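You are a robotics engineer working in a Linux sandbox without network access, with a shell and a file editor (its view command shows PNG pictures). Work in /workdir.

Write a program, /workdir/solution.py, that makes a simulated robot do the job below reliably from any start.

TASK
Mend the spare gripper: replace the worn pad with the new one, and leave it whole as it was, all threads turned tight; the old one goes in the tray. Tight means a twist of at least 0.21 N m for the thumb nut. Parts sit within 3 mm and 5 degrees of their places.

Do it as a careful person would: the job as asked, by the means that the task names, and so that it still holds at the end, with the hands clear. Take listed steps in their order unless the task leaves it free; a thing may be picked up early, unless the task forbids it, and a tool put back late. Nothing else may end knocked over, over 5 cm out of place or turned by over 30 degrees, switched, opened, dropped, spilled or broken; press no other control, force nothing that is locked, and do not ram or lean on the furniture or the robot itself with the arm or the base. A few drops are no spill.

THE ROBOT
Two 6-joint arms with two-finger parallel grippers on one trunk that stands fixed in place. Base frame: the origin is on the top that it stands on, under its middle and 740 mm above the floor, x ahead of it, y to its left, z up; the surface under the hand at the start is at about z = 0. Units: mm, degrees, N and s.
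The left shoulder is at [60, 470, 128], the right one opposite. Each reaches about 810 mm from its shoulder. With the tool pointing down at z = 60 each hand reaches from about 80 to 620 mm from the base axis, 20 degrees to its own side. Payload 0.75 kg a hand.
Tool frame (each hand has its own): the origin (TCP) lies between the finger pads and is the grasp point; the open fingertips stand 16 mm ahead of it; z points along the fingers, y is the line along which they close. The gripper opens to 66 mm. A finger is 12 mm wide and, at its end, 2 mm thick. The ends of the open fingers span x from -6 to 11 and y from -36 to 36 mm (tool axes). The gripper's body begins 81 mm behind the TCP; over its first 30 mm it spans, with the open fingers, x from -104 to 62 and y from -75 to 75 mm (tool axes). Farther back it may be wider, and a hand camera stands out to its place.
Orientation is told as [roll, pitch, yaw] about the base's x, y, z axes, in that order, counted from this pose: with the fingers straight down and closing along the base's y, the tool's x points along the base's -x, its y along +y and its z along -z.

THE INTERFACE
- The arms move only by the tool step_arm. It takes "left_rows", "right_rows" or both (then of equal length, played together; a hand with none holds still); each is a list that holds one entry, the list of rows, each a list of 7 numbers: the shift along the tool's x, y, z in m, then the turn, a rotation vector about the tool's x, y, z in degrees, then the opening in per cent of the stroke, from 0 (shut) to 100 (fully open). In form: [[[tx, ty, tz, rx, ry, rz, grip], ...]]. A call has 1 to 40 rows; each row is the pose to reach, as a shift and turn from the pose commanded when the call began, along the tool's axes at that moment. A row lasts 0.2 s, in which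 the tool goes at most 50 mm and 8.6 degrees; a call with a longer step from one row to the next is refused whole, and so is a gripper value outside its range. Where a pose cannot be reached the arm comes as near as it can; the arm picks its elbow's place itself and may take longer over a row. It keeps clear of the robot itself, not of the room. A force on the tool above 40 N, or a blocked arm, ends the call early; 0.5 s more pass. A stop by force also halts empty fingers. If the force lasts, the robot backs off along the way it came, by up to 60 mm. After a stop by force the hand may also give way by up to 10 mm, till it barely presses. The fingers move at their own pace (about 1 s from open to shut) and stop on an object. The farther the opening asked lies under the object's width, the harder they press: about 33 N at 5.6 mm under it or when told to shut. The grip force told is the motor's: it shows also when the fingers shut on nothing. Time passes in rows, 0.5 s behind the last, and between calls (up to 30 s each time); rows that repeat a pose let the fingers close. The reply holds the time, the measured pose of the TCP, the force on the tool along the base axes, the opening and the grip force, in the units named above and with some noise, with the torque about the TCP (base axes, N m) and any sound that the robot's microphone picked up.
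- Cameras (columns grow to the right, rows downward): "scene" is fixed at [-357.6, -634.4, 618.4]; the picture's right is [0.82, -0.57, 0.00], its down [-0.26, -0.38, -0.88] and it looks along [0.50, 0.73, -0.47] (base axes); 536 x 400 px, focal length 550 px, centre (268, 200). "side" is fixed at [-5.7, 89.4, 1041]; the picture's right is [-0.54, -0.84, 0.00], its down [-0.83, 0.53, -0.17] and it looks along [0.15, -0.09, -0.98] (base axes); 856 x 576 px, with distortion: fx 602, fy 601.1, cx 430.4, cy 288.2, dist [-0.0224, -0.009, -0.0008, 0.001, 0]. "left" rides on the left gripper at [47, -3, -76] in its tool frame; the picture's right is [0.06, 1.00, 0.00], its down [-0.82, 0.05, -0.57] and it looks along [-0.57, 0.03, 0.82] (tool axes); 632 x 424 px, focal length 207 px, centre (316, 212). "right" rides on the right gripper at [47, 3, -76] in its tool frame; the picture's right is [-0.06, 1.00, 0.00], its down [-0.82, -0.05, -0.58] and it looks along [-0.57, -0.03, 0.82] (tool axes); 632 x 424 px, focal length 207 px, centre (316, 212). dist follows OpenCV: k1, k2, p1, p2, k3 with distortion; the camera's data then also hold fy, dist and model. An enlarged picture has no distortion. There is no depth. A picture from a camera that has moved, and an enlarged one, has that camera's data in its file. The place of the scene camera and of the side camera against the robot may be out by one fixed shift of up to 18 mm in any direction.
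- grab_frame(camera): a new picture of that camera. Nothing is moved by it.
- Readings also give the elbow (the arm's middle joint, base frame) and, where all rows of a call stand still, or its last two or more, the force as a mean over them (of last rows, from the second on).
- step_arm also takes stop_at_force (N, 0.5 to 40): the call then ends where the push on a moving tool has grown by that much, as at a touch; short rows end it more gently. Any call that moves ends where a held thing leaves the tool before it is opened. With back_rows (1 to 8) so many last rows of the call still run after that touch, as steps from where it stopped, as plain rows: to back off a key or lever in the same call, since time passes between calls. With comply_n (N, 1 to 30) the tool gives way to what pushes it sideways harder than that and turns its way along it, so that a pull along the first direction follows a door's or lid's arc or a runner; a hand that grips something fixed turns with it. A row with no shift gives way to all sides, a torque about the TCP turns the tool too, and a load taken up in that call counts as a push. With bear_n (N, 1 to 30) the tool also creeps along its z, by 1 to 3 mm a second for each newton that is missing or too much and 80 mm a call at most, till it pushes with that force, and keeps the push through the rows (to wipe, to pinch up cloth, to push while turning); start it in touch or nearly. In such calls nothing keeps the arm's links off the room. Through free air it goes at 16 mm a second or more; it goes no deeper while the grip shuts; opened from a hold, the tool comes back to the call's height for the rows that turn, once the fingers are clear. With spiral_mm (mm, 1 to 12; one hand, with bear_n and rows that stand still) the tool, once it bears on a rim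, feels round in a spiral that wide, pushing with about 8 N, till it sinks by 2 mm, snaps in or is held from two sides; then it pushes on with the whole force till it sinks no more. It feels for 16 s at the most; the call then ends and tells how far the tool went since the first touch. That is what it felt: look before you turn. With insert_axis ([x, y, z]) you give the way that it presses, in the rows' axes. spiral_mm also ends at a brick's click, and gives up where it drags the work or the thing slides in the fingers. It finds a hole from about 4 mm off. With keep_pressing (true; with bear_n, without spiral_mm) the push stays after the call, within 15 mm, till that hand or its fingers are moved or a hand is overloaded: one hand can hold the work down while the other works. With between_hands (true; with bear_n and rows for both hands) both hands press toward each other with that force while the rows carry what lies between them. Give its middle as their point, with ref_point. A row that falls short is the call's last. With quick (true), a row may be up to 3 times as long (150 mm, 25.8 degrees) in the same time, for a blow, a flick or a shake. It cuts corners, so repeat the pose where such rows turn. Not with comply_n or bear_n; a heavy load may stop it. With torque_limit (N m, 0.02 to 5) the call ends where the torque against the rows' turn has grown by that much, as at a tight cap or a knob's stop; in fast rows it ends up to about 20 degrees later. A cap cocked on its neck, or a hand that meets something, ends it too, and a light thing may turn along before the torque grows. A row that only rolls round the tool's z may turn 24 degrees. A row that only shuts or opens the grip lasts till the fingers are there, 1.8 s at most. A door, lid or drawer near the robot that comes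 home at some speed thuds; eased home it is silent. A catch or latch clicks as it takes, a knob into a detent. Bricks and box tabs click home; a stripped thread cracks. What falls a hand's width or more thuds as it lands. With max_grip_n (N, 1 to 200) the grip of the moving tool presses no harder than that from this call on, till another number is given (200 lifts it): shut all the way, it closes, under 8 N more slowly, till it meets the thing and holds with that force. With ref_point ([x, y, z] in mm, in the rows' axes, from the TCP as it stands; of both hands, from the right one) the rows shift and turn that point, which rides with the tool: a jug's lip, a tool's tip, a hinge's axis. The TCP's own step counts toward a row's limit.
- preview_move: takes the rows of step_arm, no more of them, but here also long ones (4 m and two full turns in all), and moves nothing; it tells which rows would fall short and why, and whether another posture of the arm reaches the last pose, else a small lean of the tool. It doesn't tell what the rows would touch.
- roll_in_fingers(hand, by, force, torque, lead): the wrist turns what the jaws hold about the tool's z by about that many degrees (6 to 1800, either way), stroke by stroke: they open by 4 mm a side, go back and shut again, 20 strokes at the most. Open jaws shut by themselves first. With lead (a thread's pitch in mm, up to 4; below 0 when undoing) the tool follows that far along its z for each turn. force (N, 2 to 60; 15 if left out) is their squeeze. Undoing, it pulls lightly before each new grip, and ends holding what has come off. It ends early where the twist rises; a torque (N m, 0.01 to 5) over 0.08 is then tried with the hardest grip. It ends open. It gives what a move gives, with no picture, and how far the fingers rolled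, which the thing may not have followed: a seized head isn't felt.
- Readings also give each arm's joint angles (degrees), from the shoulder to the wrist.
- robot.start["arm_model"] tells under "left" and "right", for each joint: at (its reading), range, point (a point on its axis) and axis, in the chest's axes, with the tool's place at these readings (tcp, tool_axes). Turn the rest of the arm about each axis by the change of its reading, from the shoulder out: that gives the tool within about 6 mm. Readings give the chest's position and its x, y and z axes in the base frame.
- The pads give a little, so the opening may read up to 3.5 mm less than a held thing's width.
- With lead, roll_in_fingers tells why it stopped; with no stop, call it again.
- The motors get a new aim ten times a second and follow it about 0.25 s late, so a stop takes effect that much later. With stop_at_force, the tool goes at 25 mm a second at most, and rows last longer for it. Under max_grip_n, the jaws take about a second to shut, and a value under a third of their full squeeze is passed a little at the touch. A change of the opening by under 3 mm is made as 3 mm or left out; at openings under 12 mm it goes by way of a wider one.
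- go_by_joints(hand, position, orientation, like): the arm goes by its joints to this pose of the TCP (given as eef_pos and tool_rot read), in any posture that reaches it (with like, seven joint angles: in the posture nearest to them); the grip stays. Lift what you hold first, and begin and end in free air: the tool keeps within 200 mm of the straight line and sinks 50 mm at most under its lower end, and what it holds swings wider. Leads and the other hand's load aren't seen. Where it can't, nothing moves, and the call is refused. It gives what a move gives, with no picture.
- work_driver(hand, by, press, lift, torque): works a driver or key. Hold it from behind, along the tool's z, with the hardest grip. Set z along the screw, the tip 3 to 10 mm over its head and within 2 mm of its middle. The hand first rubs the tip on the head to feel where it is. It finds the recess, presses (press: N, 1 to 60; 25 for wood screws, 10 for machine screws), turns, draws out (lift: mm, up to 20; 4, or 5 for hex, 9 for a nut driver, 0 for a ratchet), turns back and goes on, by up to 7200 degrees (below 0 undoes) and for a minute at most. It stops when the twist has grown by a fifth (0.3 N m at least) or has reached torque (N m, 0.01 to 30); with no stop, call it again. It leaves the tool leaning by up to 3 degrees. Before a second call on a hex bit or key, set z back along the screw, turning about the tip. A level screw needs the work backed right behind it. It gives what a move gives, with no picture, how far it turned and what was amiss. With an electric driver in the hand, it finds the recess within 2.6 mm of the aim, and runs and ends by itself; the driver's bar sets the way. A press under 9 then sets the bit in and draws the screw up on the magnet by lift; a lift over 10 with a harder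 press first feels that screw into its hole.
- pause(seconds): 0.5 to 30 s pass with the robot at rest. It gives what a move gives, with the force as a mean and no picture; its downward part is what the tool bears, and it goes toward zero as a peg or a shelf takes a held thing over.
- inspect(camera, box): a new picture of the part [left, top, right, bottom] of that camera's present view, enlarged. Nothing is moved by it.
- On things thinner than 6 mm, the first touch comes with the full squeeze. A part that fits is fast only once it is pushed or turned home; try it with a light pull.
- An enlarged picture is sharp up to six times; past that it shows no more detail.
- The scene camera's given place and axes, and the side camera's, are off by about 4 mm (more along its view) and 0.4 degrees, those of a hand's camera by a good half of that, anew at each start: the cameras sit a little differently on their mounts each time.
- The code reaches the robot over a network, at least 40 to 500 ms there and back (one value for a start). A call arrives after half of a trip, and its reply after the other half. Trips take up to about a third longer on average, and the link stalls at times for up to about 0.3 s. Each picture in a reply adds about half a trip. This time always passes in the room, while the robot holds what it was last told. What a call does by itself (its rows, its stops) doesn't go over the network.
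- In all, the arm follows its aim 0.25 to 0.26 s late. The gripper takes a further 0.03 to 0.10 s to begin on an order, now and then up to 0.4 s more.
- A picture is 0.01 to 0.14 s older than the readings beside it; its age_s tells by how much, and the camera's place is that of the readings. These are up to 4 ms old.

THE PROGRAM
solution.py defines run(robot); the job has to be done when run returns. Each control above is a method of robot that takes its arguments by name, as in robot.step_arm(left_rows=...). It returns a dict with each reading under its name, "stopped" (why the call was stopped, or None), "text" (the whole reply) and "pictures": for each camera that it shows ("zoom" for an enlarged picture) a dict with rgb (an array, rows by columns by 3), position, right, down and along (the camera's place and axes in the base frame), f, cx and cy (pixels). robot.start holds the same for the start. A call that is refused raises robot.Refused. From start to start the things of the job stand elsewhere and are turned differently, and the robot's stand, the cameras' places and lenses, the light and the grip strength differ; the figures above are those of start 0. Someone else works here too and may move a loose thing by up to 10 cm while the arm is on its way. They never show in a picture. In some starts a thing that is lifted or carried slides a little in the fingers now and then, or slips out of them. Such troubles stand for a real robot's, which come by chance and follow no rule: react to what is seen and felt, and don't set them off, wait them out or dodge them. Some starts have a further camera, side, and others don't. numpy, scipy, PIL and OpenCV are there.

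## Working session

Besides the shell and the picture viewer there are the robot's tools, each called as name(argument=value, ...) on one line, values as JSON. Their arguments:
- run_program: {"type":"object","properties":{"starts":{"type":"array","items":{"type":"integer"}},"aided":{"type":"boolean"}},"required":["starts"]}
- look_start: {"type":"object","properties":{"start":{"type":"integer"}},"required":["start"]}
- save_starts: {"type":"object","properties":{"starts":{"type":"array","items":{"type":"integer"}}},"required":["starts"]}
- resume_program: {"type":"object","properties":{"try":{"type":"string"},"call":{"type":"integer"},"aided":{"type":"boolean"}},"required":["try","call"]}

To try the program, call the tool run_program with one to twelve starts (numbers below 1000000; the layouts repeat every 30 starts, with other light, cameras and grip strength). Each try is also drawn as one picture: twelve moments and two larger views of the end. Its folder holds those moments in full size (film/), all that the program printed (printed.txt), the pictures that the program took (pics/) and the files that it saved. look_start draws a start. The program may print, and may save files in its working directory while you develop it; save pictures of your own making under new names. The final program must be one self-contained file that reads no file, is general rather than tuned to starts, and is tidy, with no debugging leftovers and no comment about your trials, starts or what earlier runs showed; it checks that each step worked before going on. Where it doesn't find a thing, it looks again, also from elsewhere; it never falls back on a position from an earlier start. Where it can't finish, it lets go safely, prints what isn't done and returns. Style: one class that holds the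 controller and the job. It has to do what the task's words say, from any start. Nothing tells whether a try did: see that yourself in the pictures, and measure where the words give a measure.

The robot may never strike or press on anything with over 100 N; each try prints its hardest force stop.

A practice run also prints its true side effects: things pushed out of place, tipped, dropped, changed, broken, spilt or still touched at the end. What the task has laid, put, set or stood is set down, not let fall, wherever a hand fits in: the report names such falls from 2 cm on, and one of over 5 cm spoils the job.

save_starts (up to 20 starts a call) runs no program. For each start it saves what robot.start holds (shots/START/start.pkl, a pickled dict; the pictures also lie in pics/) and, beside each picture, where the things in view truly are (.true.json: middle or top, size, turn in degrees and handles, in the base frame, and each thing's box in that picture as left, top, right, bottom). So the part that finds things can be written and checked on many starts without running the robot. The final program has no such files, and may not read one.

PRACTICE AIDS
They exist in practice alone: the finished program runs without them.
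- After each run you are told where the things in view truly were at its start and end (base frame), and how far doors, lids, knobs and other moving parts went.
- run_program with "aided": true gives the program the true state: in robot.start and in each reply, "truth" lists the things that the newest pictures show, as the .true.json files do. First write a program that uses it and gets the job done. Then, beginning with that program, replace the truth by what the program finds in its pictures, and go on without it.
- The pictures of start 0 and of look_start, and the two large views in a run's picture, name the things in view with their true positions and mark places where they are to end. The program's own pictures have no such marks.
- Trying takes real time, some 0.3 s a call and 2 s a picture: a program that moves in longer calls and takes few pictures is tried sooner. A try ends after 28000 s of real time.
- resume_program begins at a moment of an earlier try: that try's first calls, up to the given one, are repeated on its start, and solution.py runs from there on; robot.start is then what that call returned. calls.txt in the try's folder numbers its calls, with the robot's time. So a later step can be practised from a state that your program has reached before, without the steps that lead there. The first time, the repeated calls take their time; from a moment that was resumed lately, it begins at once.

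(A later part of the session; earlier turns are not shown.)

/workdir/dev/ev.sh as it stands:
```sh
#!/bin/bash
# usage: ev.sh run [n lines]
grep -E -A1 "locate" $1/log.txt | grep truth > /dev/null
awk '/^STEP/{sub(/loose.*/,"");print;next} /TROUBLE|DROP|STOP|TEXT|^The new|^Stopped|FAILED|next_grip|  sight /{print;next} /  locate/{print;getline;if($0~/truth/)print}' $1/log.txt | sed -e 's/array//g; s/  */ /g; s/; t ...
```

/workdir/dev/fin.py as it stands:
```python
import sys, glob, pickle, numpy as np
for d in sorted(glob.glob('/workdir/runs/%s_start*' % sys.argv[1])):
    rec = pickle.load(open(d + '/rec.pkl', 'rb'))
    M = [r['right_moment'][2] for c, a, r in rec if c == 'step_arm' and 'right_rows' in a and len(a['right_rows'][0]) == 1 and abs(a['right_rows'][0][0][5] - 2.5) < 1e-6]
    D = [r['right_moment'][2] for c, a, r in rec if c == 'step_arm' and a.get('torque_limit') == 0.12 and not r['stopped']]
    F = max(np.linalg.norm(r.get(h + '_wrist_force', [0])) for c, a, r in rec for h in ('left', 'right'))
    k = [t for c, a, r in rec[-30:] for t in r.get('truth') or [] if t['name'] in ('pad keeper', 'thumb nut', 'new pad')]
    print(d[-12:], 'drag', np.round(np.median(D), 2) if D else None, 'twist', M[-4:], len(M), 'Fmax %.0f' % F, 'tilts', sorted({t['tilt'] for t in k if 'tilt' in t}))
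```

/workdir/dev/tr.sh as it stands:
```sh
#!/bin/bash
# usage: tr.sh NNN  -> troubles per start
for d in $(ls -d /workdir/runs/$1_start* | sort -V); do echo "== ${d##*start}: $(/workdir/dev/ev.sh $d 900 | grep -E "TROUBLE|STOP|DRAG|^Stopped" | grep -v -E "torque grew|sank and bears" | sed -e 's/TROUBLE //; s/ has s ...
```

run_program(starts=[112,113,114,115,116,117,118,119,120,121,122,123], aided=true)

```text
start 112: the program ran to its end; ended at 759 s after 398 calls; force stops 0; side effects: none; picture: runs/042_start112/film.png
truly, at the start (base frame, mm): finger pad middle [220.0, 74.0, 88.0], turned 90.0 degrees; pad keeper middle [220.0, 112.0, 93.0], turned 90.0 degrees; new pad middle [275.0, 224.0, 26.0], turned -124.0 degrees; pad keeper middle [220.0, -72.0, 93.0], turned -90.0 degrees; thumb nut middle [220.0, 118.0, 107.0], turned -90.0 degrees; thumb nut middle [220.0, -78.0, 107.0], turned -90.0 degrees; worn pad middle [220.0, -34.0, 88.0], turned -90.0 degrees; scrap tray top [223.0, -275.0, 4.0], turned -72.0 degrees; leaflet middle [466.0, -45.0, 133.0], turned -78.0 degrees; tray middle [223.0, -275.0, 15.0], turned -72.0 degrees
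truly, at the end (base frame, mm): finger pad middle [220.0, 74.0, 88.0], turned 90.0 degrees; pad keeper middle [220.0, 112.0, 93.0], turned 90.0 degrees; new pad middle [220.0, -35.0, 88.0], turned -90.0 degrees; pad keeper middle [220.0, -72.0, 93.0], turned -90.0 degrees; thumb nut middle [220.0, 118.0, 107.0], turned -90.0 degrees; thumb nut middle [220.0, -78.0, 107.0], turned -53.0 degrees; worn pad middle [224.0, -272.0, 18.0], turned 17.0 degrees; scrap tray top [223.0, -275.0, 4.0], turned -72.0 degrees; tray middle [223.0, -275.0, 15.0], turned -72.0 degrees
The new pad is in, the nut is tight and the worn pad is in the tray.

start 113: the program ran to its end; ended at 803 s after 395 calls; force stops 0; side effects: none; picture: runs/042_start113/film.png
truly, at the start (base frame, mm): finger pad middle [220.0, 74.0, 88.0], turned 90.0 degrees; pad keeper middle [220.0, 112.0, 93.0], turned 90.0 degrees; new pad middle [254.0, 256.0, 26.0], turned 156.0 degrees; pad keeper middle [220.0, -72.0, 93.0], turned -90.0 degrees; thumb nut middle [220.0, 118.0, 107.0], turned -90.0 degrees; thumb nut middle [220.0, -78.0, 107.0], turned -90.0 degrees; worn pad middle [220.0, -34.0, 88.0], turned -90.0 degrees; scrap tray top [256.0, -242.0, 4.0], turned -112.0 degrees; leaflet middle [493.0, -7.0, 133.0], turned -105.0 degrees; tray middle [256.0, -242.0, 15.0], turned -112.0 degrees
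truly, at the end (base frame, mm): finger pad middle [220.0, 74.0, 88.0], turned 90.0 degrees; pad keeper middle [220.0, 112.0, 93.0], turned 90.0 degrees; new pad middle [220.0, -34.0, 88.0], turned -90.0 degrees; pad keeper middle [220.0, -72.0, 93.0], turned -90.0 degrees; thumb nut middle [220.0, 118.0, 107.0], turned -90.0 degrees; thumb nut middle [220.0, -78.0, 107.0], turned -56.0 degrees; worn pad middle [257.0, -237.0, 24.0], turned 69.0 degrees; scrap tray top [256.0, -242.0, 4.0], turned -112.0 degrees; tray middle [256.0, -242.0, 15.0], turned -112.0 degrees
The new pad is in, the nut is tight and the worn pad is in the tray.

start 114: the program ran to its end; ended at 875 s after 436 calls; force stops 0; side effects: none; picture: runs/042_start114/film.png
truly, at the start (base frame, mm): finger pad middle [270.0, 74.0, 88.0], turned 90.0 degrees; pad keeper middle [270.0, 112.0, 93.0], turned 90.0 degrees; new pad middle [353.0, -84.0, 26.0], turned 173.0 degrees; pad keeper middle [270.0, -72.0, 93.0], turned -90.0 degrees; thumb nut middle [270.0, 118.0, 107.0], turned -90.0 degrees; thumb nut middle [270.0, -78.0, 107.0], turned -90.0 degrees; worn pad middle [270.0, -34.0, 88.0], turned -90.0 degrees; scrap tray top [155.0, -234.0, 4.0], turned -102.0 degrees; leaflet middle [564.0, 56.0, 133.0], turned -98.0 degrees; tray middle [155.0, -234.0, 15.0], turned -102.0 degrees
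truly, at the end (base frame, mm): finger pad middle [270.0, 75.0, 88.0], turned 90.0 degrees; pad keeper middle [270.0, 112.0, 93.0], turned 90.0 degrees; new pad middle [270.0, -34.0, 88.0], turned -89.0 degrees; pad keeper middle [270.0, -72.0, 93.0], turned -90.0 degrees; thumb nut middle [270.0, 118.0, 107.0], turned -90.0 degrees; thumb nut middle [270.0, -78.0, 107.0], turned -155.0 degrees; worn pad middle [155.0, -235.0, 21.0], turned -14.0 degrees; scrap tray top [155.0, -234.0, 4.0], turned -102.0 degrees; tray middle [155.0, -234.0, 15.0], turned -102.0 degrees
The new pad is in, the nut is tight and the worn pad is in the tray.

start 115: the program ran to its end; ended at 839 s after 427 calls; force stops 0; side effects: none; picture: runs/042_start115/film.png
truly, at the start (base frame, mm): finger pad middle [270.0, 24.0, 88.0], turned 90.0 degrees; pad keeper middle [270.0, 62.0, 93.0], turned 90.0 degrees; new pad middle [200.0, 182.0, 26.0], turned 144.0 degrees; pad keeper middle [270.0, -122.0, 93.0], turned -90.0 degrees; thumb nut middle [270.0, 68.0, 107.0], turned -90.0 degrees; thumb nut middle [270.0, -128.0, 107.0], turned -90.0 degrees; worn pad middle [270.0, -84.0, 88.0], turned -90.0 degrees; scrap tray top [190.0, -258.0, 4.0], turned -99.0 degrees; tray middle [190.0, -258.0, 15.0], turned -99.0 degrees; leaflet middle [553.0, -78.0, 133.0], turned -87.0 degrees
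truly, at the end (base frame, mm): finger pad middle [270.0, 24.0, 88.0], turned 90.0 degrees; pad keeper middle [270.0, 62.0, 93.0], turned 90.0 degrees; new pad middle [270.0, -84.0, 88.0], turned -90.0 degrees; pad keeper middle [270.0, -122.0, 93.0], turned -90.0 degrees; thumb nut middle [270.0, 68.0, 107.0], turned -90.0 degrees; thumb nut middle [270.0, -128.0, 107.0], turned -65.0 degrees; worn pad middle [195.0, -259.0, 30.0], turned -9.0 degrees; scrap tray top [190.0, -258.0, 4.0], turned -99.0 degrees; tray middle [190.0, -258.0, 15.0], turned -99.0 degrees
The new pad is in, the nut is tight and the worn pad is in the tray.

start 116: the program ran to its end; ended at 787 s after 429 calls; force stops 0; side effects: none; picture: runs/042_start116/film.png
truly, at the start (base frame, mm): finger pad middle [270.0, 74.0, 88.0], turned 90.0 degrees; pad keeper middle [270.0, 112.0, 93.0], turned 90.0 degrees; new pad middle [145.0, 111.0, 26.0], turned -116.0 degrees; pad keeper middle [270.0, -72.0, 93.0], turned -90.0 degrees; thumb nut middle [270.0, 118.0, 107.0], turned -90.0 degrees; thumb nut middle [270.0, -78.0, 107.0], turned -90.0 degrees; worn pad middle [270.0, -34.0, 88.0], turned -90.0 degrees; scrap tray top [266.0, -256.0, 4.0], turned -116.0 degrees; leaflet middle [560.0, -27.0, 133.0], turned -83.0 degrees; tray middle [266.0, -256.0, 15.0], turned -116.0 degrees
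truly, at the end (base frame, mm): finger pad middle [270.0, 74.0, 88.0], turned 90.0 degrees; pad keeper middle [270.0, 112.0, 93.0], turned 90.0 degrees; new pad middle [270.0, -34.0, 88.0], turned -90.0 degrees; pad keeper middle [270.0, -72.0, 93.0], turned -90.0 degrees; thumb nut middle [270.0, 118.0, 107.0], turned -90.0 degrees; thumb nut middle [270.0, -78.0, 107.0], turned -65.0 degrees; worn pad middle [268.0, -256.0, 30.0], turned -26.0 degrees; scrap tray top [266.0, -256.0, 4.0], turned -116.0 degrees; tray middle [266.0, -256.0, 15.0], turned -116.0 degrees
The new pad is in, the nut is tight and the worn pad is in the tray.

start 117: the program ran to its end; ended at 909 s after 468 calls; force stops 0; side effects: none; picture: runs/042_start117/film.png
truly, at the start (base frame, mm): finger pad middle [270.0, 74.0, 88.0], turned 90.0 degrees; pad keeper middle [270.0, 112.0, 93.0], turned 90.0 degrees; new pad middle [273.0, 290.0, 26.0], turned 121.0 degrees; pad keeper middle [270.0, -72.0, 93.0], turned -90.0 degrees; thumb nut middle [270.0, 118.0, 107.0], turned -90.0 degrees; thumb nut middle [270.0, -78.0, 107.0], turned -90.0 degrees; worn pad middle [270.0, -34.0, 88.0], turned -90.0 degrees; scrap tray top [139.0, -204.0, 4.0], turned -52.0 degrees; leaflet middle [548.0, -53.0, 133.0], turned -72.0 degrees; tray middle [139.0, -204.0, 15.0], turned -52.0 degrees; work gloves middle [602.0, 459.0, 13.0], turned -102.0 degrees
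truly, at the end (base frame, mm): finger pad middle [270.0, 74.0, 88.0], turned 90.0 degrees; pad keeper middle [270.0, 112.0, 93.0], turned 90.0 degrees; new pad middle [270.0, -34.0, 88.0], turned -91.0 degrees; pad keeper middle [270.0, -72.0, 93.0], turned -90.0 degrees; thumb nut middle [270.0, 118.0, 107.0], turned -90.0 degrees; thumb nut middle [270.0, -78.0, 107.0], turned -72.0 degrees; worn pad middle [146.0, -204.0, 21.0], turned 32.0 degrees; scrap tray top [139.0, -204.0, 4.0], turned -52.0 degrees; tray middle [139.0, -204.0, 15.0], turned -52.0 degrees
The new pad is in, the nut is tight and the worn pad is in the tray.

start 118: the program ran to its end; ended at 743 s after 396 calls; force stops 0; side effects: none; picture: runs/042_start118/film.png
truly, at the start (base frame, mm): finger pad middle [270.0, -26.0, 88.0], turned 90.0 degrees; pad keeper middle [270.0, 12.0, 93.0], turned 90.0 degrees; new pad middle [214.0, 157.0, 26.0], turned -88.0 degrees; pad keeper middle [270.0, -172.0, 93.0], turned -90.0 degrees; thumb nut middle [270.0, 18.0, 107.0], turned -90.0 degrees; thumb nut middle [270.0, -178.0, 107.0], turned -90.0 degrees; worn pad middle [270.0, -134.0, 88.0], turned -90.0 degrees; scrap tray top [240.0, -358.0, 4.0], turned -86.0 degrees; leaflet middle [453.0, -207.0, 133.0], turned -89.0 degrees; tray middle [240.0, -358.0, 15.0], turned -86.0 degrees
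truly, at the end (base frame, mm): finger pad middle [270.0, -26.0, 88.0], turned 90.0 degrees; pad keeper middle [270.0, 12.0, 93.0], turned 90.0 degrees; new pad middle [270.0, -134.0, 88.0], turned -89.0 degrees; pad keeper middle [270.0, -172.0, 93.0], turned -90.0 degrees; thumb nut middle [270.0, 18.0, 107.0], turned -90.0 degrees; thumb nut middle [270.0, -178.0, 107.0], turned -52.0 degrees; worn pad middle [243.0, -355.0, 30.0], turned 4.0 degrees; scrap tray top [240.0, -358.0, 4.0], turned -86.0 degrees; tray middle [240.0, -358.0, 15.0], turned -86.0 degrees; leaflet middle [453.0, -207.0, 133.0], turned -89.0 degrees
The new pad is in, the nut is tight and the worn pad is in the tray.

start 119: the program ran to its end; ended at 1389 s after 638 calls; force stops 0; side effects: none; picture: runs/042_start119/film.png
truly, at the start (base frame, mm): finger pad middle [270.0, 124.0, 88.0], turned 90.0 degrees; pad keeper middle [270.0, 162.0, 93.0], turned 90.0 degrees; new pad middle [55.0, 100.0, 26.0], turned -78.0 degrees; pad keeper middle [270.0, -22.0, 93.0], turned -90.0 degrees; thumb nut middle [270.0, 168.0, 107.0], turned -90.0 degrees; thumb nut middle [270.0, -28.0, 107.0], turned -90.0 degrees; worn pad middle [270.0, 16.0, 88.0], turned -90.0 degrees; scrap tray top [213.0, -215.0, 4.0], turned -91.0 degrees; leaflet middle [551.0, 10.0, 133.0], turned -93.0 degrees; tray middle [213.0, -215.0, 15.0], turned -91.0 degrees
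truly, at the end (base frame, mm): finger pad middle [270.0, 124.0, 88.0], turned 90.0 degrees; pad keeper middle [270.0, 162.0, 93.0], turned 90.0 degrees; new pad middle [270.0, 15.0, 88.0], turned -90.0 degrees; pad keeper middle [270.0, -22.0, 93.0], turned -90.0 degrees; thumb nut middle [270.0, 168.0, 107.0], turned -90.0 degrees; thumb nut middle [270.0, -28.0, 107.0], turned 104.0 degrees; worn pad middle [218.0, -214.0, 30.0], turned -1.0 degrees; scrap tray top [213.0, -215.0, 4.0], turned -91.0 degrees; tray middle [213.0, -215.0, 15.0], turned -91.0 degrees
The new pad is in, the nut is tight and the worn pad is in the tray.

start 120: the program ran to its end; ended at 1230 s after 516 calls; force stops 0; side effects: none; picture: runs/042_start120/film.png
truly, at the start (base frame, mm): finger pad middle [220.0, 124.0, 88.0], turned 90.0 degrees; pad keeper middle [220.0, 162.0, 93.0], turned 90.0 degrees; new pad middle [69.0, 75.0, 26.0], turned -61.0 degrees; pad keeper middle [220.0, -22.0, 93.0], turned -90.0 degrees; thumb nut middle [220.0, 168.0, 107.0], turned -90.0 degrees; thumb nut middle [220.0, -28.0, 107.0], turned -90.0 degrees; worn pad middle [220.0, 16.0, 88.0], turned -90.0 degrees; scrap tray top [264.0, -232.0, 4.0], turned -67.0 degrees; leaflet middle [465.0, 77.0, 133.0], turned -91.0 degrees; tray middle [264.0, -232.0, 15.0], turned -67.0 degrees
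truly, at the end (base frame, mm): finger pad middle [220.0, 124.0, 88.0], turned 90.0 degrees; pad keeper middle [220.0, 162.0, 93.0], turned 90.0 degrees; new pad middle [220.0, 16.0, 88.0], turned -90.0 degrees; pad keeper middle [220.0, -22.0, 93.0], turned -90.0 degrees; thumb nut middle [220.0, 168.0, 107.0], turned -90.0 degrees; thumb nut middle [220.0, -28.0, 107.0], turned -111.0 degrees; worn pad middle [268.0, -227.0, 30.0], turned 22.0 degrees; scrap tray top [264.0, -232.0, 4.0], turned -67.0 degrees; tray middle [264.0, -232.0, 15.0], turned -67.0 degrees; leaflet middle [465.0, 77.0, 133.0], turned -91.0 degrees
The new pad is in, the nut is tight and the worn pad is in the tray.

start 121: the program ran to its end; ended at 1039 s after 538 calls; force stops 0; side effects: none; picture: runs/042_start121/film.png
truly, at the start (base frame, mm): finger pad middle [270.0, 24.0, 88.0], turned 90.0 degrees; pad keeper middle [270.0, 62.0, 93.0], turned 90.0 degrees; new pad middle [155.0, 40.0, 26.0], turned -143.0 degrees; pad keeper middle [270.0, -122.0, 93.0], turned -90.0 degrees; thumb nut middle [270.0, 68.0, 107.0], turned -90.0 degrees; thumb nut middle [270.0, -128.0, 107.0], turned -90.0 degrees; worn pad middle [270.0, -84.0, 88.0], turned -90.0 degrees; scrap tray top [287.0, -290.0, 4.0], turned -88.0 degrees; tray middle [287.0, -290.0, 15.0], turned -88.0 degrees; leaflet middle [551.0, -60.0, 133.0], turned -95.0 degrees
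truly, at the end (base frame, mm): finger pad middle [270.0, 24.0, 88.0], turned 90.0 degrees; pad keeper middle [270.0, 62.0, 93.0], turned 90.0 degrees; new pad middle [270.0, -85.0, 88.0], turned -90.0 degrees; pad keeper middle [270.0, -122.0, 93.0], turned -90.0 degrees; thumb nut middle [270.0, 68.0, 107.0], turned -90.0 degrees; thumb nut middle [270.0, -128.0, 107.0], turned -156.0 degrees; worn pad middle [292.0, -288.0, 30.0], turned 2.0 degrees; scrap tray top [288.0, -290.0, 4.0], turned -88.0 degrees; tray middle [288.0, -290.0, 15.0], turned -88.0 degrees
The new pad is in, the nut is tight and the worn pad is in the tray.

start 122: the program ran to its end; ended at 689 s after 379 calls; force stops 0; side effects: none; picture: runs/042_start122/film.png
truly, at the start (base frame, mm): finger pad middle [270.0, 124.0, 88.0], turned 90.0 degrees; pad keeper middle [270.0, 162.0, 93.0], turned 90.0 degrees; new pad middle [135.0, 52.0, 26.0], turned -46.0 degrees; pad keeper middle [270.0, -22.0, 93.0], turned -90.0 degrees; thumb nut middle [270.0, 168.0, 107.0], turned -90.0 degrees; thumb nut middle [270.0, -28.0, 107.0], turned -90.0 degrees; worn pad middle [270.0, 16.0, 88.0], turned -90.0 degrees; scrap tray top [151.0, -179.0, 4.0], turned -89.0 degrees; leaflet middle [469.0, -28.0, 133.0], turned -91.0 degrees; tray middle [151.0, -179.0, 15.0], turned -89.0 degrees
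truly, at the end (base frame, mm): finger pad middle [270.0, 124.0, 88.0], turned 90.0 degrees; pad keeper middle [270.0, 162.0, 93.0], turned 90.0 degrees; new pad middle [270.0, 16.0, 88.0], turned -90.0 degrees; pad keeper middle [270.0, -22.0, 93.0], turned -90.0 degrees; thumb nut middle [270.0, 168.0, 107.0], turned -90.0 degrees; thumb nut middle [270.0, -28.0, 107.0], turned 119.0 degrees; worn pad middle [153.0, -176.0, 30.0], turned 2.0 degrees; scrap tray top [151.0, -179.0, 4.0], turned -89.0 degrees; tray middle [151.0, -179.0, 15.0], turned -89.0 degrees
The new pad is in, the nut is tight and the worn pad is in the tray.

start 123: the program ran to its end; ended at 509 s after 245 calls; force stops 0; side effects: none; picture: runs/042_start123/film.png
truly, at the start (base frame, mm): finger pad middle [270.0, 24.0, 88.0], turned 90.0 degrees; pad keeper middle [270.0, 62.0, 93.0], turned 90.0 degrees; new pad middle [176.0, 156.0, 26.0], turned 47.0 degrees; pad keeper middle [270.0, -122.0, 93.0], turned -90.0 degrees; thumb nut middle [270.0, 68.0, 107.0], turned -90.0 degrees; thumb nut middle [270.0, -128.0, 107.0], turned -90.0 degrees; worn pad middle [270.0, -84.0, 88.0], turned -90.0 degrees; scrap tray top [237.0, -306.0, 4.0], turned -81.0 degrees; leaflet middle [470.0, -114.0, 133.0], turned -93.0 degrees; tray middle [237.0, -306.0, 15.0], turned -81.0 degrees
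truly, at the end (base frame, mm): finger pad middle [270.0, 24.0, 88.0], turned 90.0 degrees; pad keeper middle [270.0, 62.0, 93.0], turned 90.0 degrees; new pad middle [-10.0, 150.0, 17.0], turned -60.0 degrees; pad keeper middle [85.0, -239.0, 5.0], turned 179.0 degrees; thumb nut middle [270.0, 68.0, 107.0], turned -90.0 degrees; thumb nut middle [144.0, -199.0, 9.0], turned -25.0 degrees; worn pad middle [241.0, -305.0, 30.0], turned 9.0 degrees; scrap tray top [237.0, -306.0, 4.0], turned -81.0 degrees
Stopped, because the right hand has no clear way to [ 220. -340.  330.]. Not done: the new pad is not on the jaw; the keeper is not on the jaw; the nut is not on the jaw; the nut has not been tightened.
```

```bash
cd /workdir && dev/tr.sh 042 200 | head -120 && python dev/fin.py 042
```

```text
== 112: 111 worn pad DROP;178 new pad DROP;201 new pad DROP; 
== 113: 106 worn pad DROP;207 keeper DROP;232 keeper DROP;259 keeper DROP; 
== 114: 90 keeper DROP;112 worn pad DROP;171 new pad DROP;195 new pad DROP; 
== 115: 148 new pad DROP;177 new pad DROP;206 new pad DROP;231 new pad DROP; 
== 116: 90 keeper DROP;drag keeper right;208 keeper DROP;232 keeper DROP;264 keeper DROP; 
== 117: 114 worn pad DROP;177 worn pad DROP;234 new pad DROP;261 new pad DROP; 
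== 118: 90 keeper DROP;116 keeper DROP; STOP 147 force [-0.2, -0.9, 3.2];168 new pad DROP;200 new pad DROP; STOP 256 it did not get where it was sent [0.3, 1.4, -2.0];256 left arm was stopped: it did not get  
== 119: 78 nut DROP;107 nut DROP;190 new pad DROP;224 new pad DROP;375 keeper is not at its seat; 2
== 120: 79 nut DROP;155 worn pad DROP;222 new pad DROP;257 new pad DROP;367 fingers did not close on the keeper; 
== 121: 70 nut SLIP;152 new pad DROP;185 new pad DROP;210 new pad DROP;239 new pad DROP;287 new pad does not go down to its seat; 
== 122: 119 worn pad DROP;265 nut DROP; 
== 123: 159 new pad DROP;186 new pad DROP;226 new pad DROP; STOP 242 it did not get where it was sent [0.8, -3.9, 0.1];242 right hand has no clear way to [ 220. -340. 330.];244 right hand has no clear way to  
042_start112 drag 0.06 twist [0.3, 0.41, 0.45] 3 Fmax 17 tilts [0]
042_start113 drag 0.04 twist [0.34, 0.37, 0.38, 0.48] 4 Fmax 16 tilts [0]
042_start114 drag 0.06 twist [0.32, 0.34, 0.39, 0.49] 5 Fmax 16 tilts [0, 180]
042_start115 drag 0.06 twist [0.3, 0.33, 0.37, 0.45] 4 Fmax 19 tilts [0]
042_start116 drag 0.07 twist [0.3, 0.35, 0.41, 0.46] 5 Fmax 18 tilts [0, 180]
042_start117 drag 0.08 twist [0.28, 0.37, 0.39, 0.43] 7 Fmax 18 tilts [0]
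042_start118 drag 0.06 twist [0.33, 0.36, 0.4, 0.44] 9 Fmax 20 tilts [0]
042_start119 drag 0.07 twist [0.32, 0.35, 0.38, 0.44] 9 Fmax 17 tilts [0]
042_start120 drag 0.04 twist [0.28, 0.29, 0.36, 0.43] 4 Fmax 14 tilts [0]
042_start121 drag 0.05 twist [0.28, 0.35, 0.36, 0.42] 4 Fmax 17 tilts [0]
042_start122 drag 0.06 twist [0.23, 0.29, 0.37, 0.41] 4 Fmax 16 tilts [0]
042_start123 drag None twist [] 0 Fmax 15 tilts [0, 1, 90]
```

```bash
cd /workdir && tail -60 runs/042_start123/log.txt | cut -c1-260; wc -l src/*.py
```

```text
STEP [] held {'right': 'new pad'} loose {'nut': [140.0, -200.0, 0.0], 'keeper': [74.0, -240.0, 0.0], 'worn pad': [233.0, -307.0, 3.0], 'tray': [235.0, -307.0, -1.0]} binned True
DROP new pad [217.79  -4.91 191.78]
TROUBLE 226 the new pad has slipped (let fall)
=== checkpoint t16 226 t 442.8 real 616
Trying again: the new pad has slipped (let fall).
=== checkpoint s17 227 t 444.0 real 617
STEP [] held {} loose {'nut': [140.0, -200.0, 0.0], 'keeper': [74.0, -240.0, 0.0], 'worn pad': [233.0, -307.0, 3.0], 'tray': [235.0, -307.0, -1.0]} binned True
  STOP 242 it did not get where it was sent [0.8, -3.9, 0.1]
  fit 78 share 0.59 moved [ 0. -0. -0.  0. -0.  0.] at [ 14.97 152.35  13.86] yaw -150.6 tilt 90.1
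  make_out 0.74
  locate new pad [ -4.22 145.96  25.  ] (array([ -9.97, 150.49,  15.84]), 'yaw -150.6 tilt 90.1') 24 [0.95, 0.91, 0.9, 0.82] cpu 23 fit 78
     truth new pad [-10.0, 150.0, 17.0] -60.0 90 mine-true [-0.97  0.43  3.34] yaw 179.4 tilt 90.1
=== checkpoint s18 242 t 480.7 real 722
STEP [] held {} loose {'nut': [140.0, -200.0, 0.0], 'keeper': [74.0, -240.0, 0.0], 'worn pad': [233.0, -307.0, 3.0], 'tray': [235.0, -307.0, -1.0], 'new pad': [15.0, 152.0, 14.0]} binned True
  next_grip new pad left GRIP 1s yaw -90 tilt 45 (array([161.41,  58.59,   0.  ]), 'tilt 0')
TROUBLE 242 the right hand has no clear way to [ 220. -340.  330.]
=== checkpoint t18 242 t 480.7 real 724
Trying again: the right hand has no clear way to [ 220. -340.  330.].
=== checkpoint s19 244 t 501.2 real 735
STEP [] held {} loose {'nut': [140.0, -200.0, 0.0], 'keeper': [74.0, -240.0, 0.0], 'worn pad': [233.0, -307.0, 3.0], 'tray': [235.0, -307.0, -1.0], 'new pad': [15.0, 152.0, 14.0]} binned True
  next_grip new pad left GRIP 1s yaw 90 tilt 60 (array([  81.68, -138.32,    1.39]), 'tilt 10')
TROUBLE 244 the right hand has no clear way to [ 220. -340.  330.]
=== checkpoint t19 244 t 501.2 real 738
Trying again: the right hand has no clear way to [ 220. -340.  330.].
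=== checkpoint s20 244 t 501.2 real 738
STEP [] held {} loose {'nut': [140.0, -200.0, 0.0], 'keeper': [74.0, -240.0, 0.0], 'worn pad': [233.0, -307.0, 3.0], 'tray': [235.0, -307.0, -1.0], 'new pad': [15.0, 152.0, 14.0]} binned True
  next_grip new pad left GRIP 1s yaw 90 tilt 90 (array([117.68, -82.32,  10.  ]), 'tilt 90')
TROUBLE 244 the right hand has no clear way to [ 220. -340.  330.]
=== checkpoint t20 244 t 501.2 real 741
Trying again: the right hand has no clear way to [ 220. -340.  330.].
=== checkpoint s21 244 t 501.2 real 741
STEP [] held {} loose {'nut': [140.0, -200.0, 0.0], 'keeper': [74.0, -240.0, 0.0], 'worn pad': [233.0, -307.0, 3.0], 'tray': [235.0, -307.0, -1.0], 'new pad': [15.0, 152.0, 14.0]} binned True
  next_grip new pad left GRIP 1s yaw -90 tilt 90 (array([117.68, -82.32,  10.  ]), 'tilt 90')
TROUBLE 244 the right hand has no clear way to [ 220. -340.  330.]
=== checkpoint t21 244 t 501.2 real 743
Trying again: the right hand has no clear way to [ 220. -340.  330.].
=== checkpoint s22 244 t 501.2 real 743
STEP [] held {} loose {'nut': [140.0, -200.0, 0.0], 'keeper': [74.0, -240.0, 0.0], 'worn pad': [233.0, -307.0, 3.0], 'tray': [235.0, -307.0, -1.0], 'new pad': [15.0, 152.0, 14.0]} binned True
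  next_grip new pad left GRIP 1s yaw 90 tilt 120 (array([ 117.68, -102.32,   10.  ]), 'tilt 90')
TROUBLE 244 the right hand has no clear way to [ 220. -340.  330.]
=== checkpoint t22 244 t 501.2 real 745
Trying again: the right hand has no clear way to [ 220. -340.  330.].
=== checkpoint s23 244 t 501.2 real 745
STEP [] held {} loose {'nut': [140.0, -200.0, 0.0], 'keeper': [74.0, -240.0, 0.0], 'worn pad': [233.0, -307.0, 3.0], 'tray': [235.0, -307.0, -1.0], 'new pad': [15.0, 152.0, 14.0]} binned True
  next_grip new pad left GRIP 2s yaw -90 tilt 120 (array([ 62.32, 157.68,  10.  ]), 'tilt 90')
TROUBLE 244 the right hand has no clear way to [ 220. -340.  330.]
=== checkpoint t23 244 t 501.2 real 749
Trying again: the right hand has no clear way to [ 220. -340.  330.].
=== checkpoint s24 244 t 501.2 real 749
STEP [] held {} loose {'nut': [140.0, -200.0, 0.0], 'keeper': [74.0, -240.0, 0.0], 'worn pad': [233.0, -307.0, 3.0], 'tray': [235.0, -307.0, -1.0], 'new pad': [15.0, 152.0, 14.0]} binned True
  next_grip new pad left DRAG 0s yaw -90 tilt 90 (array([ 49.97, 212.97,  13.86]), 'tilt 90')
TROUBLE 244 the right hand has no clear way to [ 220. -340.  330.]
=== checkpoint t24 244 t 501.2 real 751
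Trying again: the right hand has no clear way to [ 220. -340.  330.].
=== checkpoint s25 244 t 501.2 real 751
STEP [] held {} loose {'nut': [140.0, -200.0, 0.0], 'keeper': [74.0, -240.0, 0.0], 'worn pad': [233.0, -307.0, 3.0], 'tray': [235.0, -307.0, -1.0], 'new pad': [15.0, 152.0, 14.0]} binned True
  next_grip new pad left DRAG 0s yaw -90 tilt 90 (array([ 49.97, 212.97,  13.86]), 'tilt 90')
TROUBLE 244 the right hand has no clear way to [ 220. -340.  330.]
=== checkpoint t25 244 t 501.2 real 753
Stopped, because the right hand has no clear way to [ 220. -340.  330.]. Not done: the new pad is not on the jaw; the keeper is not on the jaw; the nut is not on the jaw; the nut has not been tightened.
  286 src/a_geom.py
  247 src/b_vis.py
  235 src/c_arm.py
  261 src/d_see.py
  281 src/e_plan.py
  496 src/f_job.py
    4 src/z_run.py
 1810 total
```

```bash
cd /workdir && cat src/e_plan.py
```

```text
    # ------------------------------------------------------------ planning

    def shoulder(self, hand):
        return apply(self.chest, self.model[hand]["point"][1])

    def nearest(self, place):
        return min(HANDS, key=lambda hand: np.linalg.norm(place - self.shoulder(hand)))

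    def outward(self, hand, T):
        """The level direction from the shoulder to a pose."""
        way = (T[:3, 3] - self.shoulder(hand)) * (1, 1, 0)
        return way / np.linalg.norm(way)

    def posture(self, hand, goal):
        """The true joint angles for a pose, if it leaves some joint range to spare and the arm clear of the trunk."""
        wrist = goal @ pose((0, 0, -200))
        if clearance(np.linspace(self.shoulder(hand), wrist[:3, 3], 30) * (1, 1, 0) + (0, 0, 300), ROBOT[2:3]) < 55:
            return None
        way = self.outward(hand, wrist)
        angles = np.array([np.degrees(np.arctan2(way[1], way[0])) * self.model[hand]["axis"][0][2], 10, 90, 0, 80, 0])
        T, J = self.forward(hand, angles)
        angles[5] = (yaw_of(goal) - yaw_of(T)) * np.sign(J[5, 5])
        angles = self.solve(hand, goal, angles)
        if angles is None:
            return None
        angles[5] = (angles[5] + 180) % 360 - 180
        return angles if angles[2] > 20 and angles[4] > 15 and self.in_range(hand, angles, 4.0) else None

    def reaches(self, hand, goal):
        return self.posture(hand, goal) is not None

    def swing(self, hand, angles, goal, pace):
        """True joint angles to a pose with every joint turning evenly, at most pace mm apart; or None."""
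        end = self.posture(hand, goal)
        if end is None:
            return None
        speeds = np.array([self.forward(hand, q)[1] @ (end - angles) for q in np.linspace(angles, end, 9)])
        count = int(1.5 * (np.linalg.norm(speeds.reshape(-1, 2, 3), axis=2) / (pace, 7.5)).max()) + 1
        return angles + np.outer(eased(count), end - angles)

    def aloft(self, hand, T, height):
        """The pose straight above T at a height, leaning outward as far as the arm's reach asks; or None."""
        T = at_height(T, max(height, T[2, 3]))
        axis = np.cross(self.outward(hand, T), (0, 0, 1))
        poses = (twist(np.r_[0, 0, 0, axis * lean], apply(T, TIP)) @ T for lean in range(0, 41, 5))
        return next((T for T in poses if self.reaches(hand, T)), None)

    def bulk(self, hand):
        """Points on the hand and on what it holds, in the tool frame."""
        points = hand_points(max(self.now[hand + "_opening"], self.opening[hand]))
        if hand in self.held:
            name, in_hand = self.held[hand]
            points = np.vstack([points, *(s["samples"][::8] for s in moved(PARTS[name]["shape"], in_hand))])
        return points

    def over(self, hand, place, yaw, height):
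        """The pose that looks down on a place from a height, if the hand has room there; or None."""
        T = self.aloft(hand, downward(place * (1, 1, 0), yaw), height)
        return T if T is not None and clearance(apply(T, self.bulk(hand)), self.obstacles()) > 20 else None

    def viewpoints(self, hand, place):
        """Tool poses that give the hand's camera a clear sight of a place, best first."""
        found, around, shifts = [], place + 22 * np.vstack([np.eye(3)[:2], -np.eye(3)[:2]]), range(-120, 121, 30)
        for turn, x, y in itertools.product((0, 180, 90, -90), shifts, shifts):
            T = self.over(hand, place + (x, y, 0), yaw_of(self.tool(hand)) + turn, max(place[2] + 95, 160))
            if T is not None:
                view = dict(self.lens[hand], pose=T @ self.mount[hand])
                pixels, depths = project(view, around), apply(inv(view["pose"]), around)[:, 2]
                inside = (pixels > 25).all() and (pixels < np.subtract(view["rgb"].shape[1::-1], 25)).all()
                hidden = cast(view, pixels, moved(finger_shape(STROKE), T) + self.obstacles())[0] < depths - 25
                if inside and hidden.sum() < 3:
                    away = np.linalg.norm((view["pose"][:3, 3] - place)[:2])
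                    found.append((-abs(away - 55) - 40 * hidden.sum() - 30 * (turn != 0), T))
        return [T for _, T in ranked(found)]

    def route(self, hand, goal):
        """Send the other hand out of the way, and plan a path to a pose that keeps clear of everything known."""
        other = HANDS[hand == "left"]
        if goal is not OUTLOOKS[hand][0] and np.linalg.norm(gap(OUTLOOKS[other][0], self.tool(other))[:3]) > 60:
            self.go_home(other)
        angles, here = self.angles(hand) + self.zero[hand], self.tool(hand)
        points, solids = self.bulk(hand), [LOW_THINGS] + (ROBOT if self.rig is None else self.obstacles())
        margins = [min(15, *(clearance(apply(T, points), [s]) - 3 for T in (here, goal))) for s in solids]
        routes = [[(self.path, goal)]]
        for height, detour, across in itertools.product((130, 190, 230, 290, 340), (0, 1), (self.path, self.swing)):
            front = pose((210, (here[1, 3] + goal[1, 3]) / 2, height), goal[:3, :3])
            stops = [(self.path, here)] + [(across, front)] * detour + [(across, goal)]
            routes.append([(way, self.aloft(hand, T, height)) for way, T in stops] + [(self.path, goal)])
        for route in routes:
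            path = [angles]
            for way, stop in route:
                leg = None if stop is None else way(hand, path[-1], stop, 25 if hand in self.held else 40)
                if leg is None:
                    break
                swept = np.vstack([apply(self.forward(hand, q)[0], points) for q in (*leg, *(leg[1:] + leg[:-1]) / 2)])
                if any(clearance(swept, [s]) < margin for s, margin in zip(solids, margins)):
                    break
                path += list(leg[1:]) if np.abs(leg[-1] - leg[0]).max() > 0.05 else []
            else:
        return None

    def travel(self, hand, goal):
        path = self.route(hand, goal)
        if path is None:
            raise Trouble(f"the {hand} hand has no clear way to {goal[:3, 3].round()}")
        if len(path) > 1:
            self.run_free(hand, path)

    def room(self, hand, name, T, hold, least, solids, spare=16):
        """How many mm more than least the open hand keeps from solids as it comes to grip a part at T; or 0."""
        goal, opening = T @ hold, finger_gap(name, hold) + spare
        if np.linalg.norm(goal[:3, 3] - self.shoulder(hand)) > 780 or not clears_table(goal, opening):
            return 0
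        if self.in_vain(hand, goal):
            return 0
        points = hand_points(opening)
        room = clearance(apply(goal, np.vstack([points, points - (0, 0, STANDOFF)])), solids) - least
        return room if room > 0 and all(self.reaches(hand, raised(goal, z)) for z in (0, 40)) else 0

    @contextmanager
    def attempt(self, hand, goal):
        """Remember a tool pose if the enclosed moves to it fail, so that another one is chosen next time."""
        try:
            yield
        except Trouble:
            self.vain.append((hand, goal))
            raise

    def in_vain(self, hand, goal):
        return any(hand == other and np.linalg.norm(gap(goal, T)) < 20 for other, T in self.vain)

    def widest(self, name, goal, *openings):
        """The first of some openings that leaves the hand at a pose clear of all but a part; else the last."""
        solids = self.obstacles(name)
        return next((wide for wide in openings if clearance(apply(goal, hand_points(wide)), solids) > 2), openings[-1])

    def holds(self, name, T):
        """The grasps of a part at T that have the fingers level with each other, as (awkwardness, grasp)."""
        spin = np.degrees(np.arctan2(T[2, 1], T[2, 0])) if name == "nut" and abs(T[2, 2]) < 0.98 else 0
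        ground = TABLE + [s for s in moved(BODY, self.rig) if s["corners"][:, 2].max() < middle_of(name, T)[2] - 4]
        found = []
        for yaw, tilt in itertools.product(PARTS[name]["yaws"], range(-180, 180, 15)):
            hold = grasp(name, yaw + spin, tilt)
            goal, lean = T @ hold, 180 - tilt_of(T @ hold)
            if abs(goal[2, 1]) < 0.3 and lean < 53:
                points = hand_points(finger_gap(name, hold) + 16)
                lowest = clearance(apply(goal, points[points[:, 2] > 0]), ground)
                hold = inv(T) @ raised(goal, np.clip(3 - lowest, 0, 4))
                if clearance(apply(hold, points), PARTS[name]["shape"]) > 1.5:
                    found.append((0.2 * lean + 0.2 * (40 - finger_gap(name, hold)) + 0.5 * (yaw != 90), hold))
        return sorted(found, key=lambda entry: entry[0])

    def grips(self, name, T, least, spare=16):
        """The ways to pick up a part at T, best first, as (hand, grasp)."""
        found, solids = [], self.obstacles(name)
        for hand, (awkward, hold) in itertools.product(HANDS, self.holds(name, T)):
            room = self.room(hand, name, T, hold, least, solids, spare)
            if room:
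                away, awkward = self.off_stand(hand, T @ hold), awkward + self.stretch(hand, name, hold) / 2
                found.append((min(room, 10) - awkward + 3 * (away < 25) - away / 500, hand, hold))
        return [(hand, hold) for _, hand, hold in ranked(found)]

    def stretch(self, hand, name, hold):
        """By how many degrees the elbow is too straight for fine work when a grasp has a part above its seat."""
        angles = self.posture(hand, raised(self.rig @ pose(PARTS[name]["seat"]) @ hold, 30))
        return 0 if angles is None or name == "worn pad" else max(42 - angles[2], 0)

    def off_stand(self, hand, goal):
        """How far, in mm and degrees together, the hand is from where it looks before it goes to a pose."""
        return np.linalg.norm(gap(goal @ pose((0, 0, -STANDOFF)), self.tool(hand)))

    def suits(self, hand, name, hold):
        """Whether a part can be put where it belongs with this hand and grasp."""
        if name == "worn pad":
            return "tray" not in self.loose or self.tray_place(hand, hold) is not None
        if name == "nut":
            off_axis = np.hypot(*apply(inv(hold), PARTS[name]["grip"])[:2])
            return hand == self.main and tilt_of(hold) > 175 and off_axis < 2.8
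        seat = self.rig @ pose(PARTS[name]["seat"])
        return self.room(hand, name, seat, hold, 0.5, self.obstacles(name)) > 0

    def tray_place(self, hand, hold):
        """The worn pad's pose in the middle of the tray, with the fingers opening along its length; or None."""
        tray, solids = self.loose["tray"], self.obstacles("worn pad")
        for rest in sorted(PAD["rests"], key=lambda rest: (pose(turn=rest) @ hold)[2, 2]):
            for yaw in (90, -90, 0, 180):
                yaw += yaw_of(tray) - yaw_of(pose(turn=rest) @ hold)
                T = resting("worn pad", rest, tray[:3, 3] + (0, 0, 4), yaw)
                if self.room(hand, "worn pad", T, hold, 4, solids):
                    return T
        return None

    def spots(self, name, radius):
        """Places on the table that were seen to be bare all round."""
        disc = cv2.getStructuringElement(cv2.MORPH_ELLIPSE, (2 * (radius // 10) + 1,) * 2)
        bare = cv2.erode(self.free.reshape(GROUND_SHAPE).astype(np.uint8), disc, borderValue=0).ravel() > 0
        solids = self.obstacles(name)
        return [p for p in GROUND[bare & (GROUND[:, 0] % 20 == 0) & (GROUND[:, 1] % 20 == 0)]
                if clearance(p[None] + (0, 0, 5), solids) > radius]

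    def stances(self, name, hold):
        """The ways in which a grasp can set a part on the table, as (cost, rest it comes to, turn when let go)."""
        found, spins = [], np.array([90, -90]) - yaw_of(hold) if name == "nut" else [0]
        for rest, off, spin in itertools.product(PARTS[name]["rests"], (0, 10, -10, 20, -20), spins):
            rest = pose(turn=rest) @ level((0, 0, 0), spin)
            turn = rest @ pose(turn=off * hold[:3, 1])
            goal = resting(name, turn[:3, :3], (0, 0, 2)) @ hold
            if abs(goal[2, 1]) < 0.2 and clears_table(goal, finger_gap(name, hold) + 16):
                found.append((overturn(name, rest) + abs(off), rest[:3, :3], turn[:3, :3]))
        return sorted(found, key=lambda stance: stance[0])

    def worker(self, name):
        """The hand that is nearest to where a part belongs."""
        return self.nearest(self.loose["tray"][:3, 3]) if name == "worn pad" and "tray" in self.loose else self.main

    def onward(self, name, rest):
        """A few grasps that can take a part from a rest to its place, or at least to a more upright rest."""
        holds = (hold for _, hold in self.holds(name, resting(name, rest)) if self.suits(self.worker(name), name, hold)
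                 or any(cost < overturn(name, rest) - 15 for cost, *_ in self.stances(name, hold)))
        return list(itertools.islice(holds, 6))

    def placing(self, hand, name, hold, rest, turn):
        """Where a grasp can set a part down in a stance so that the work can go on from there; or None."""
        solids, wish, wanted = self.obstacles(name), apply(self.rig, (-110, -90, 0)), self.onward(name, rest)
        for radius, least in ((50, 25), (40, 12), (30, 5)):
            spots = [p for p in self.spots(name, radius) if np.linalg.norm(p - self.shoulder(hand)) < 660]
            for spot in sorted(spots, key=lambda p: np.linalg.norm(p - wish))[:60]:
                for yaw in np.array([90, 0, -90, 180, 45, -45, 135, -135]) - yaw_of(turn @ hold[:3, :3]):
                    T, later = resting(name, turn, spot, yaw), resting(name, rest, spot, yaw)
                    if self.room(hand, name, raised(T, 2), hold, least, solids) and (not wanted or any(
                            self.room(self.worker(name), name, later, other, least, solids) for other in wanted)):
                        return T
        return None

    def dragging(self, name, T):
        """How shut fingers on top of a part can draw it into the open, as (hand, their pose on it, its new pose)."""
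        solids, shape, top = self.obstacles(name), moved(PARTS[name]["shape"], T), apply(T, PARTS[name]["grip"])
        roof = shape[0]["planes"][shape[0]["planes"][:, 2] > 0.01]
        top[2] = (-(roof[:, :2] @ top[:2] + roof[:, 3]) / roof[:, 2]).min()
        points, shifts = points_on(shape), [apply(level((0, 0, 0), yaw), (length, 0, 0))
                                            for yaw in range(0, 360, 15) for length in (35, 70)]
        least = min(clearance(points, solids), 4) - 2
        shifts = [shift for shift in shifts if top[0] + shift[0] > 0
                  and clearance(np.vstack([points + t * shift for t in (0.15, 0.4, 0.7, 1)]), solids) > least]
        if name == "keeper" and abs(T[2, 2]) < 0.5:     # drawn across, a keeper on its edge tips onto its face
            shifts = [shift for shift in shifts if abs(shift @ T[:3, 2]) > 0.85 * np.linalg.norm(shift)] or shifts
        goals = ranked((-abs(lean) - self.off_stand(hand, goal) / 10, hand, goal) for hand in HANDS
                       for lean in (0, 15, -15, 30, -30, 45) for yaw in range(0, 360, 30)
                       for goal in [level(top, yaw) @ pose(turn=(0, 180 + lean, 0)) @ pose(-TIP)])
        for shift in sorted(shifts, key=lambda shift: -clearance(top[None] + shift, solids)):
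            for _, hand, goal in goals:
                stops = (goal @ pose((0, 0, -STANDOFF)), goal, pose(shift / 2) @ goal, pose(shift) @ goal)
                if all(clears_table(at, 0) and clearance(apply(at, hand_points(0)), solids) > 4
                       and self.reaches(hand, at) for at in stops) and not self.in_vain(hand, goal):
                    return hand, inv(T) @ goal, pose(shift) @ T
        return None

    def next_move(self, name):
        """How to go on with a loose part: whether to grip or drag it, the hand, its pose on the part, and where to.

        A part that is gripped has no such place if the grasp suits the place where it belongs.
        """
        T = self.loose[name]
        for least, spare in ((4, 16), (1.5, 8), (-3, 8)):
            drag = self.dragging(name, T) if least < 0 else None
            if drag is not None:
                return False, *drag
            grips = self.grips(name, T, least, spare)
            for hand, hold in grips:
                if self.suits(hand, name, hold):
                    return True, hand, hold, None
            options = [(*stance, hand, hold) for hand, hold in grips for stance in self.stances(name, hold)]
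            for _, rest, turn, hand, hold in sorted(options, key=lambda option: option[0])[:12]:
                place = self.placing(hand, name, hold, rest, turn)
                if place is not None:
                    return True, hand, hold, place
        del self.loose[name]
        self.vain = []
        raise Trouble(f"the {name} lies where neither hand can take it")
```

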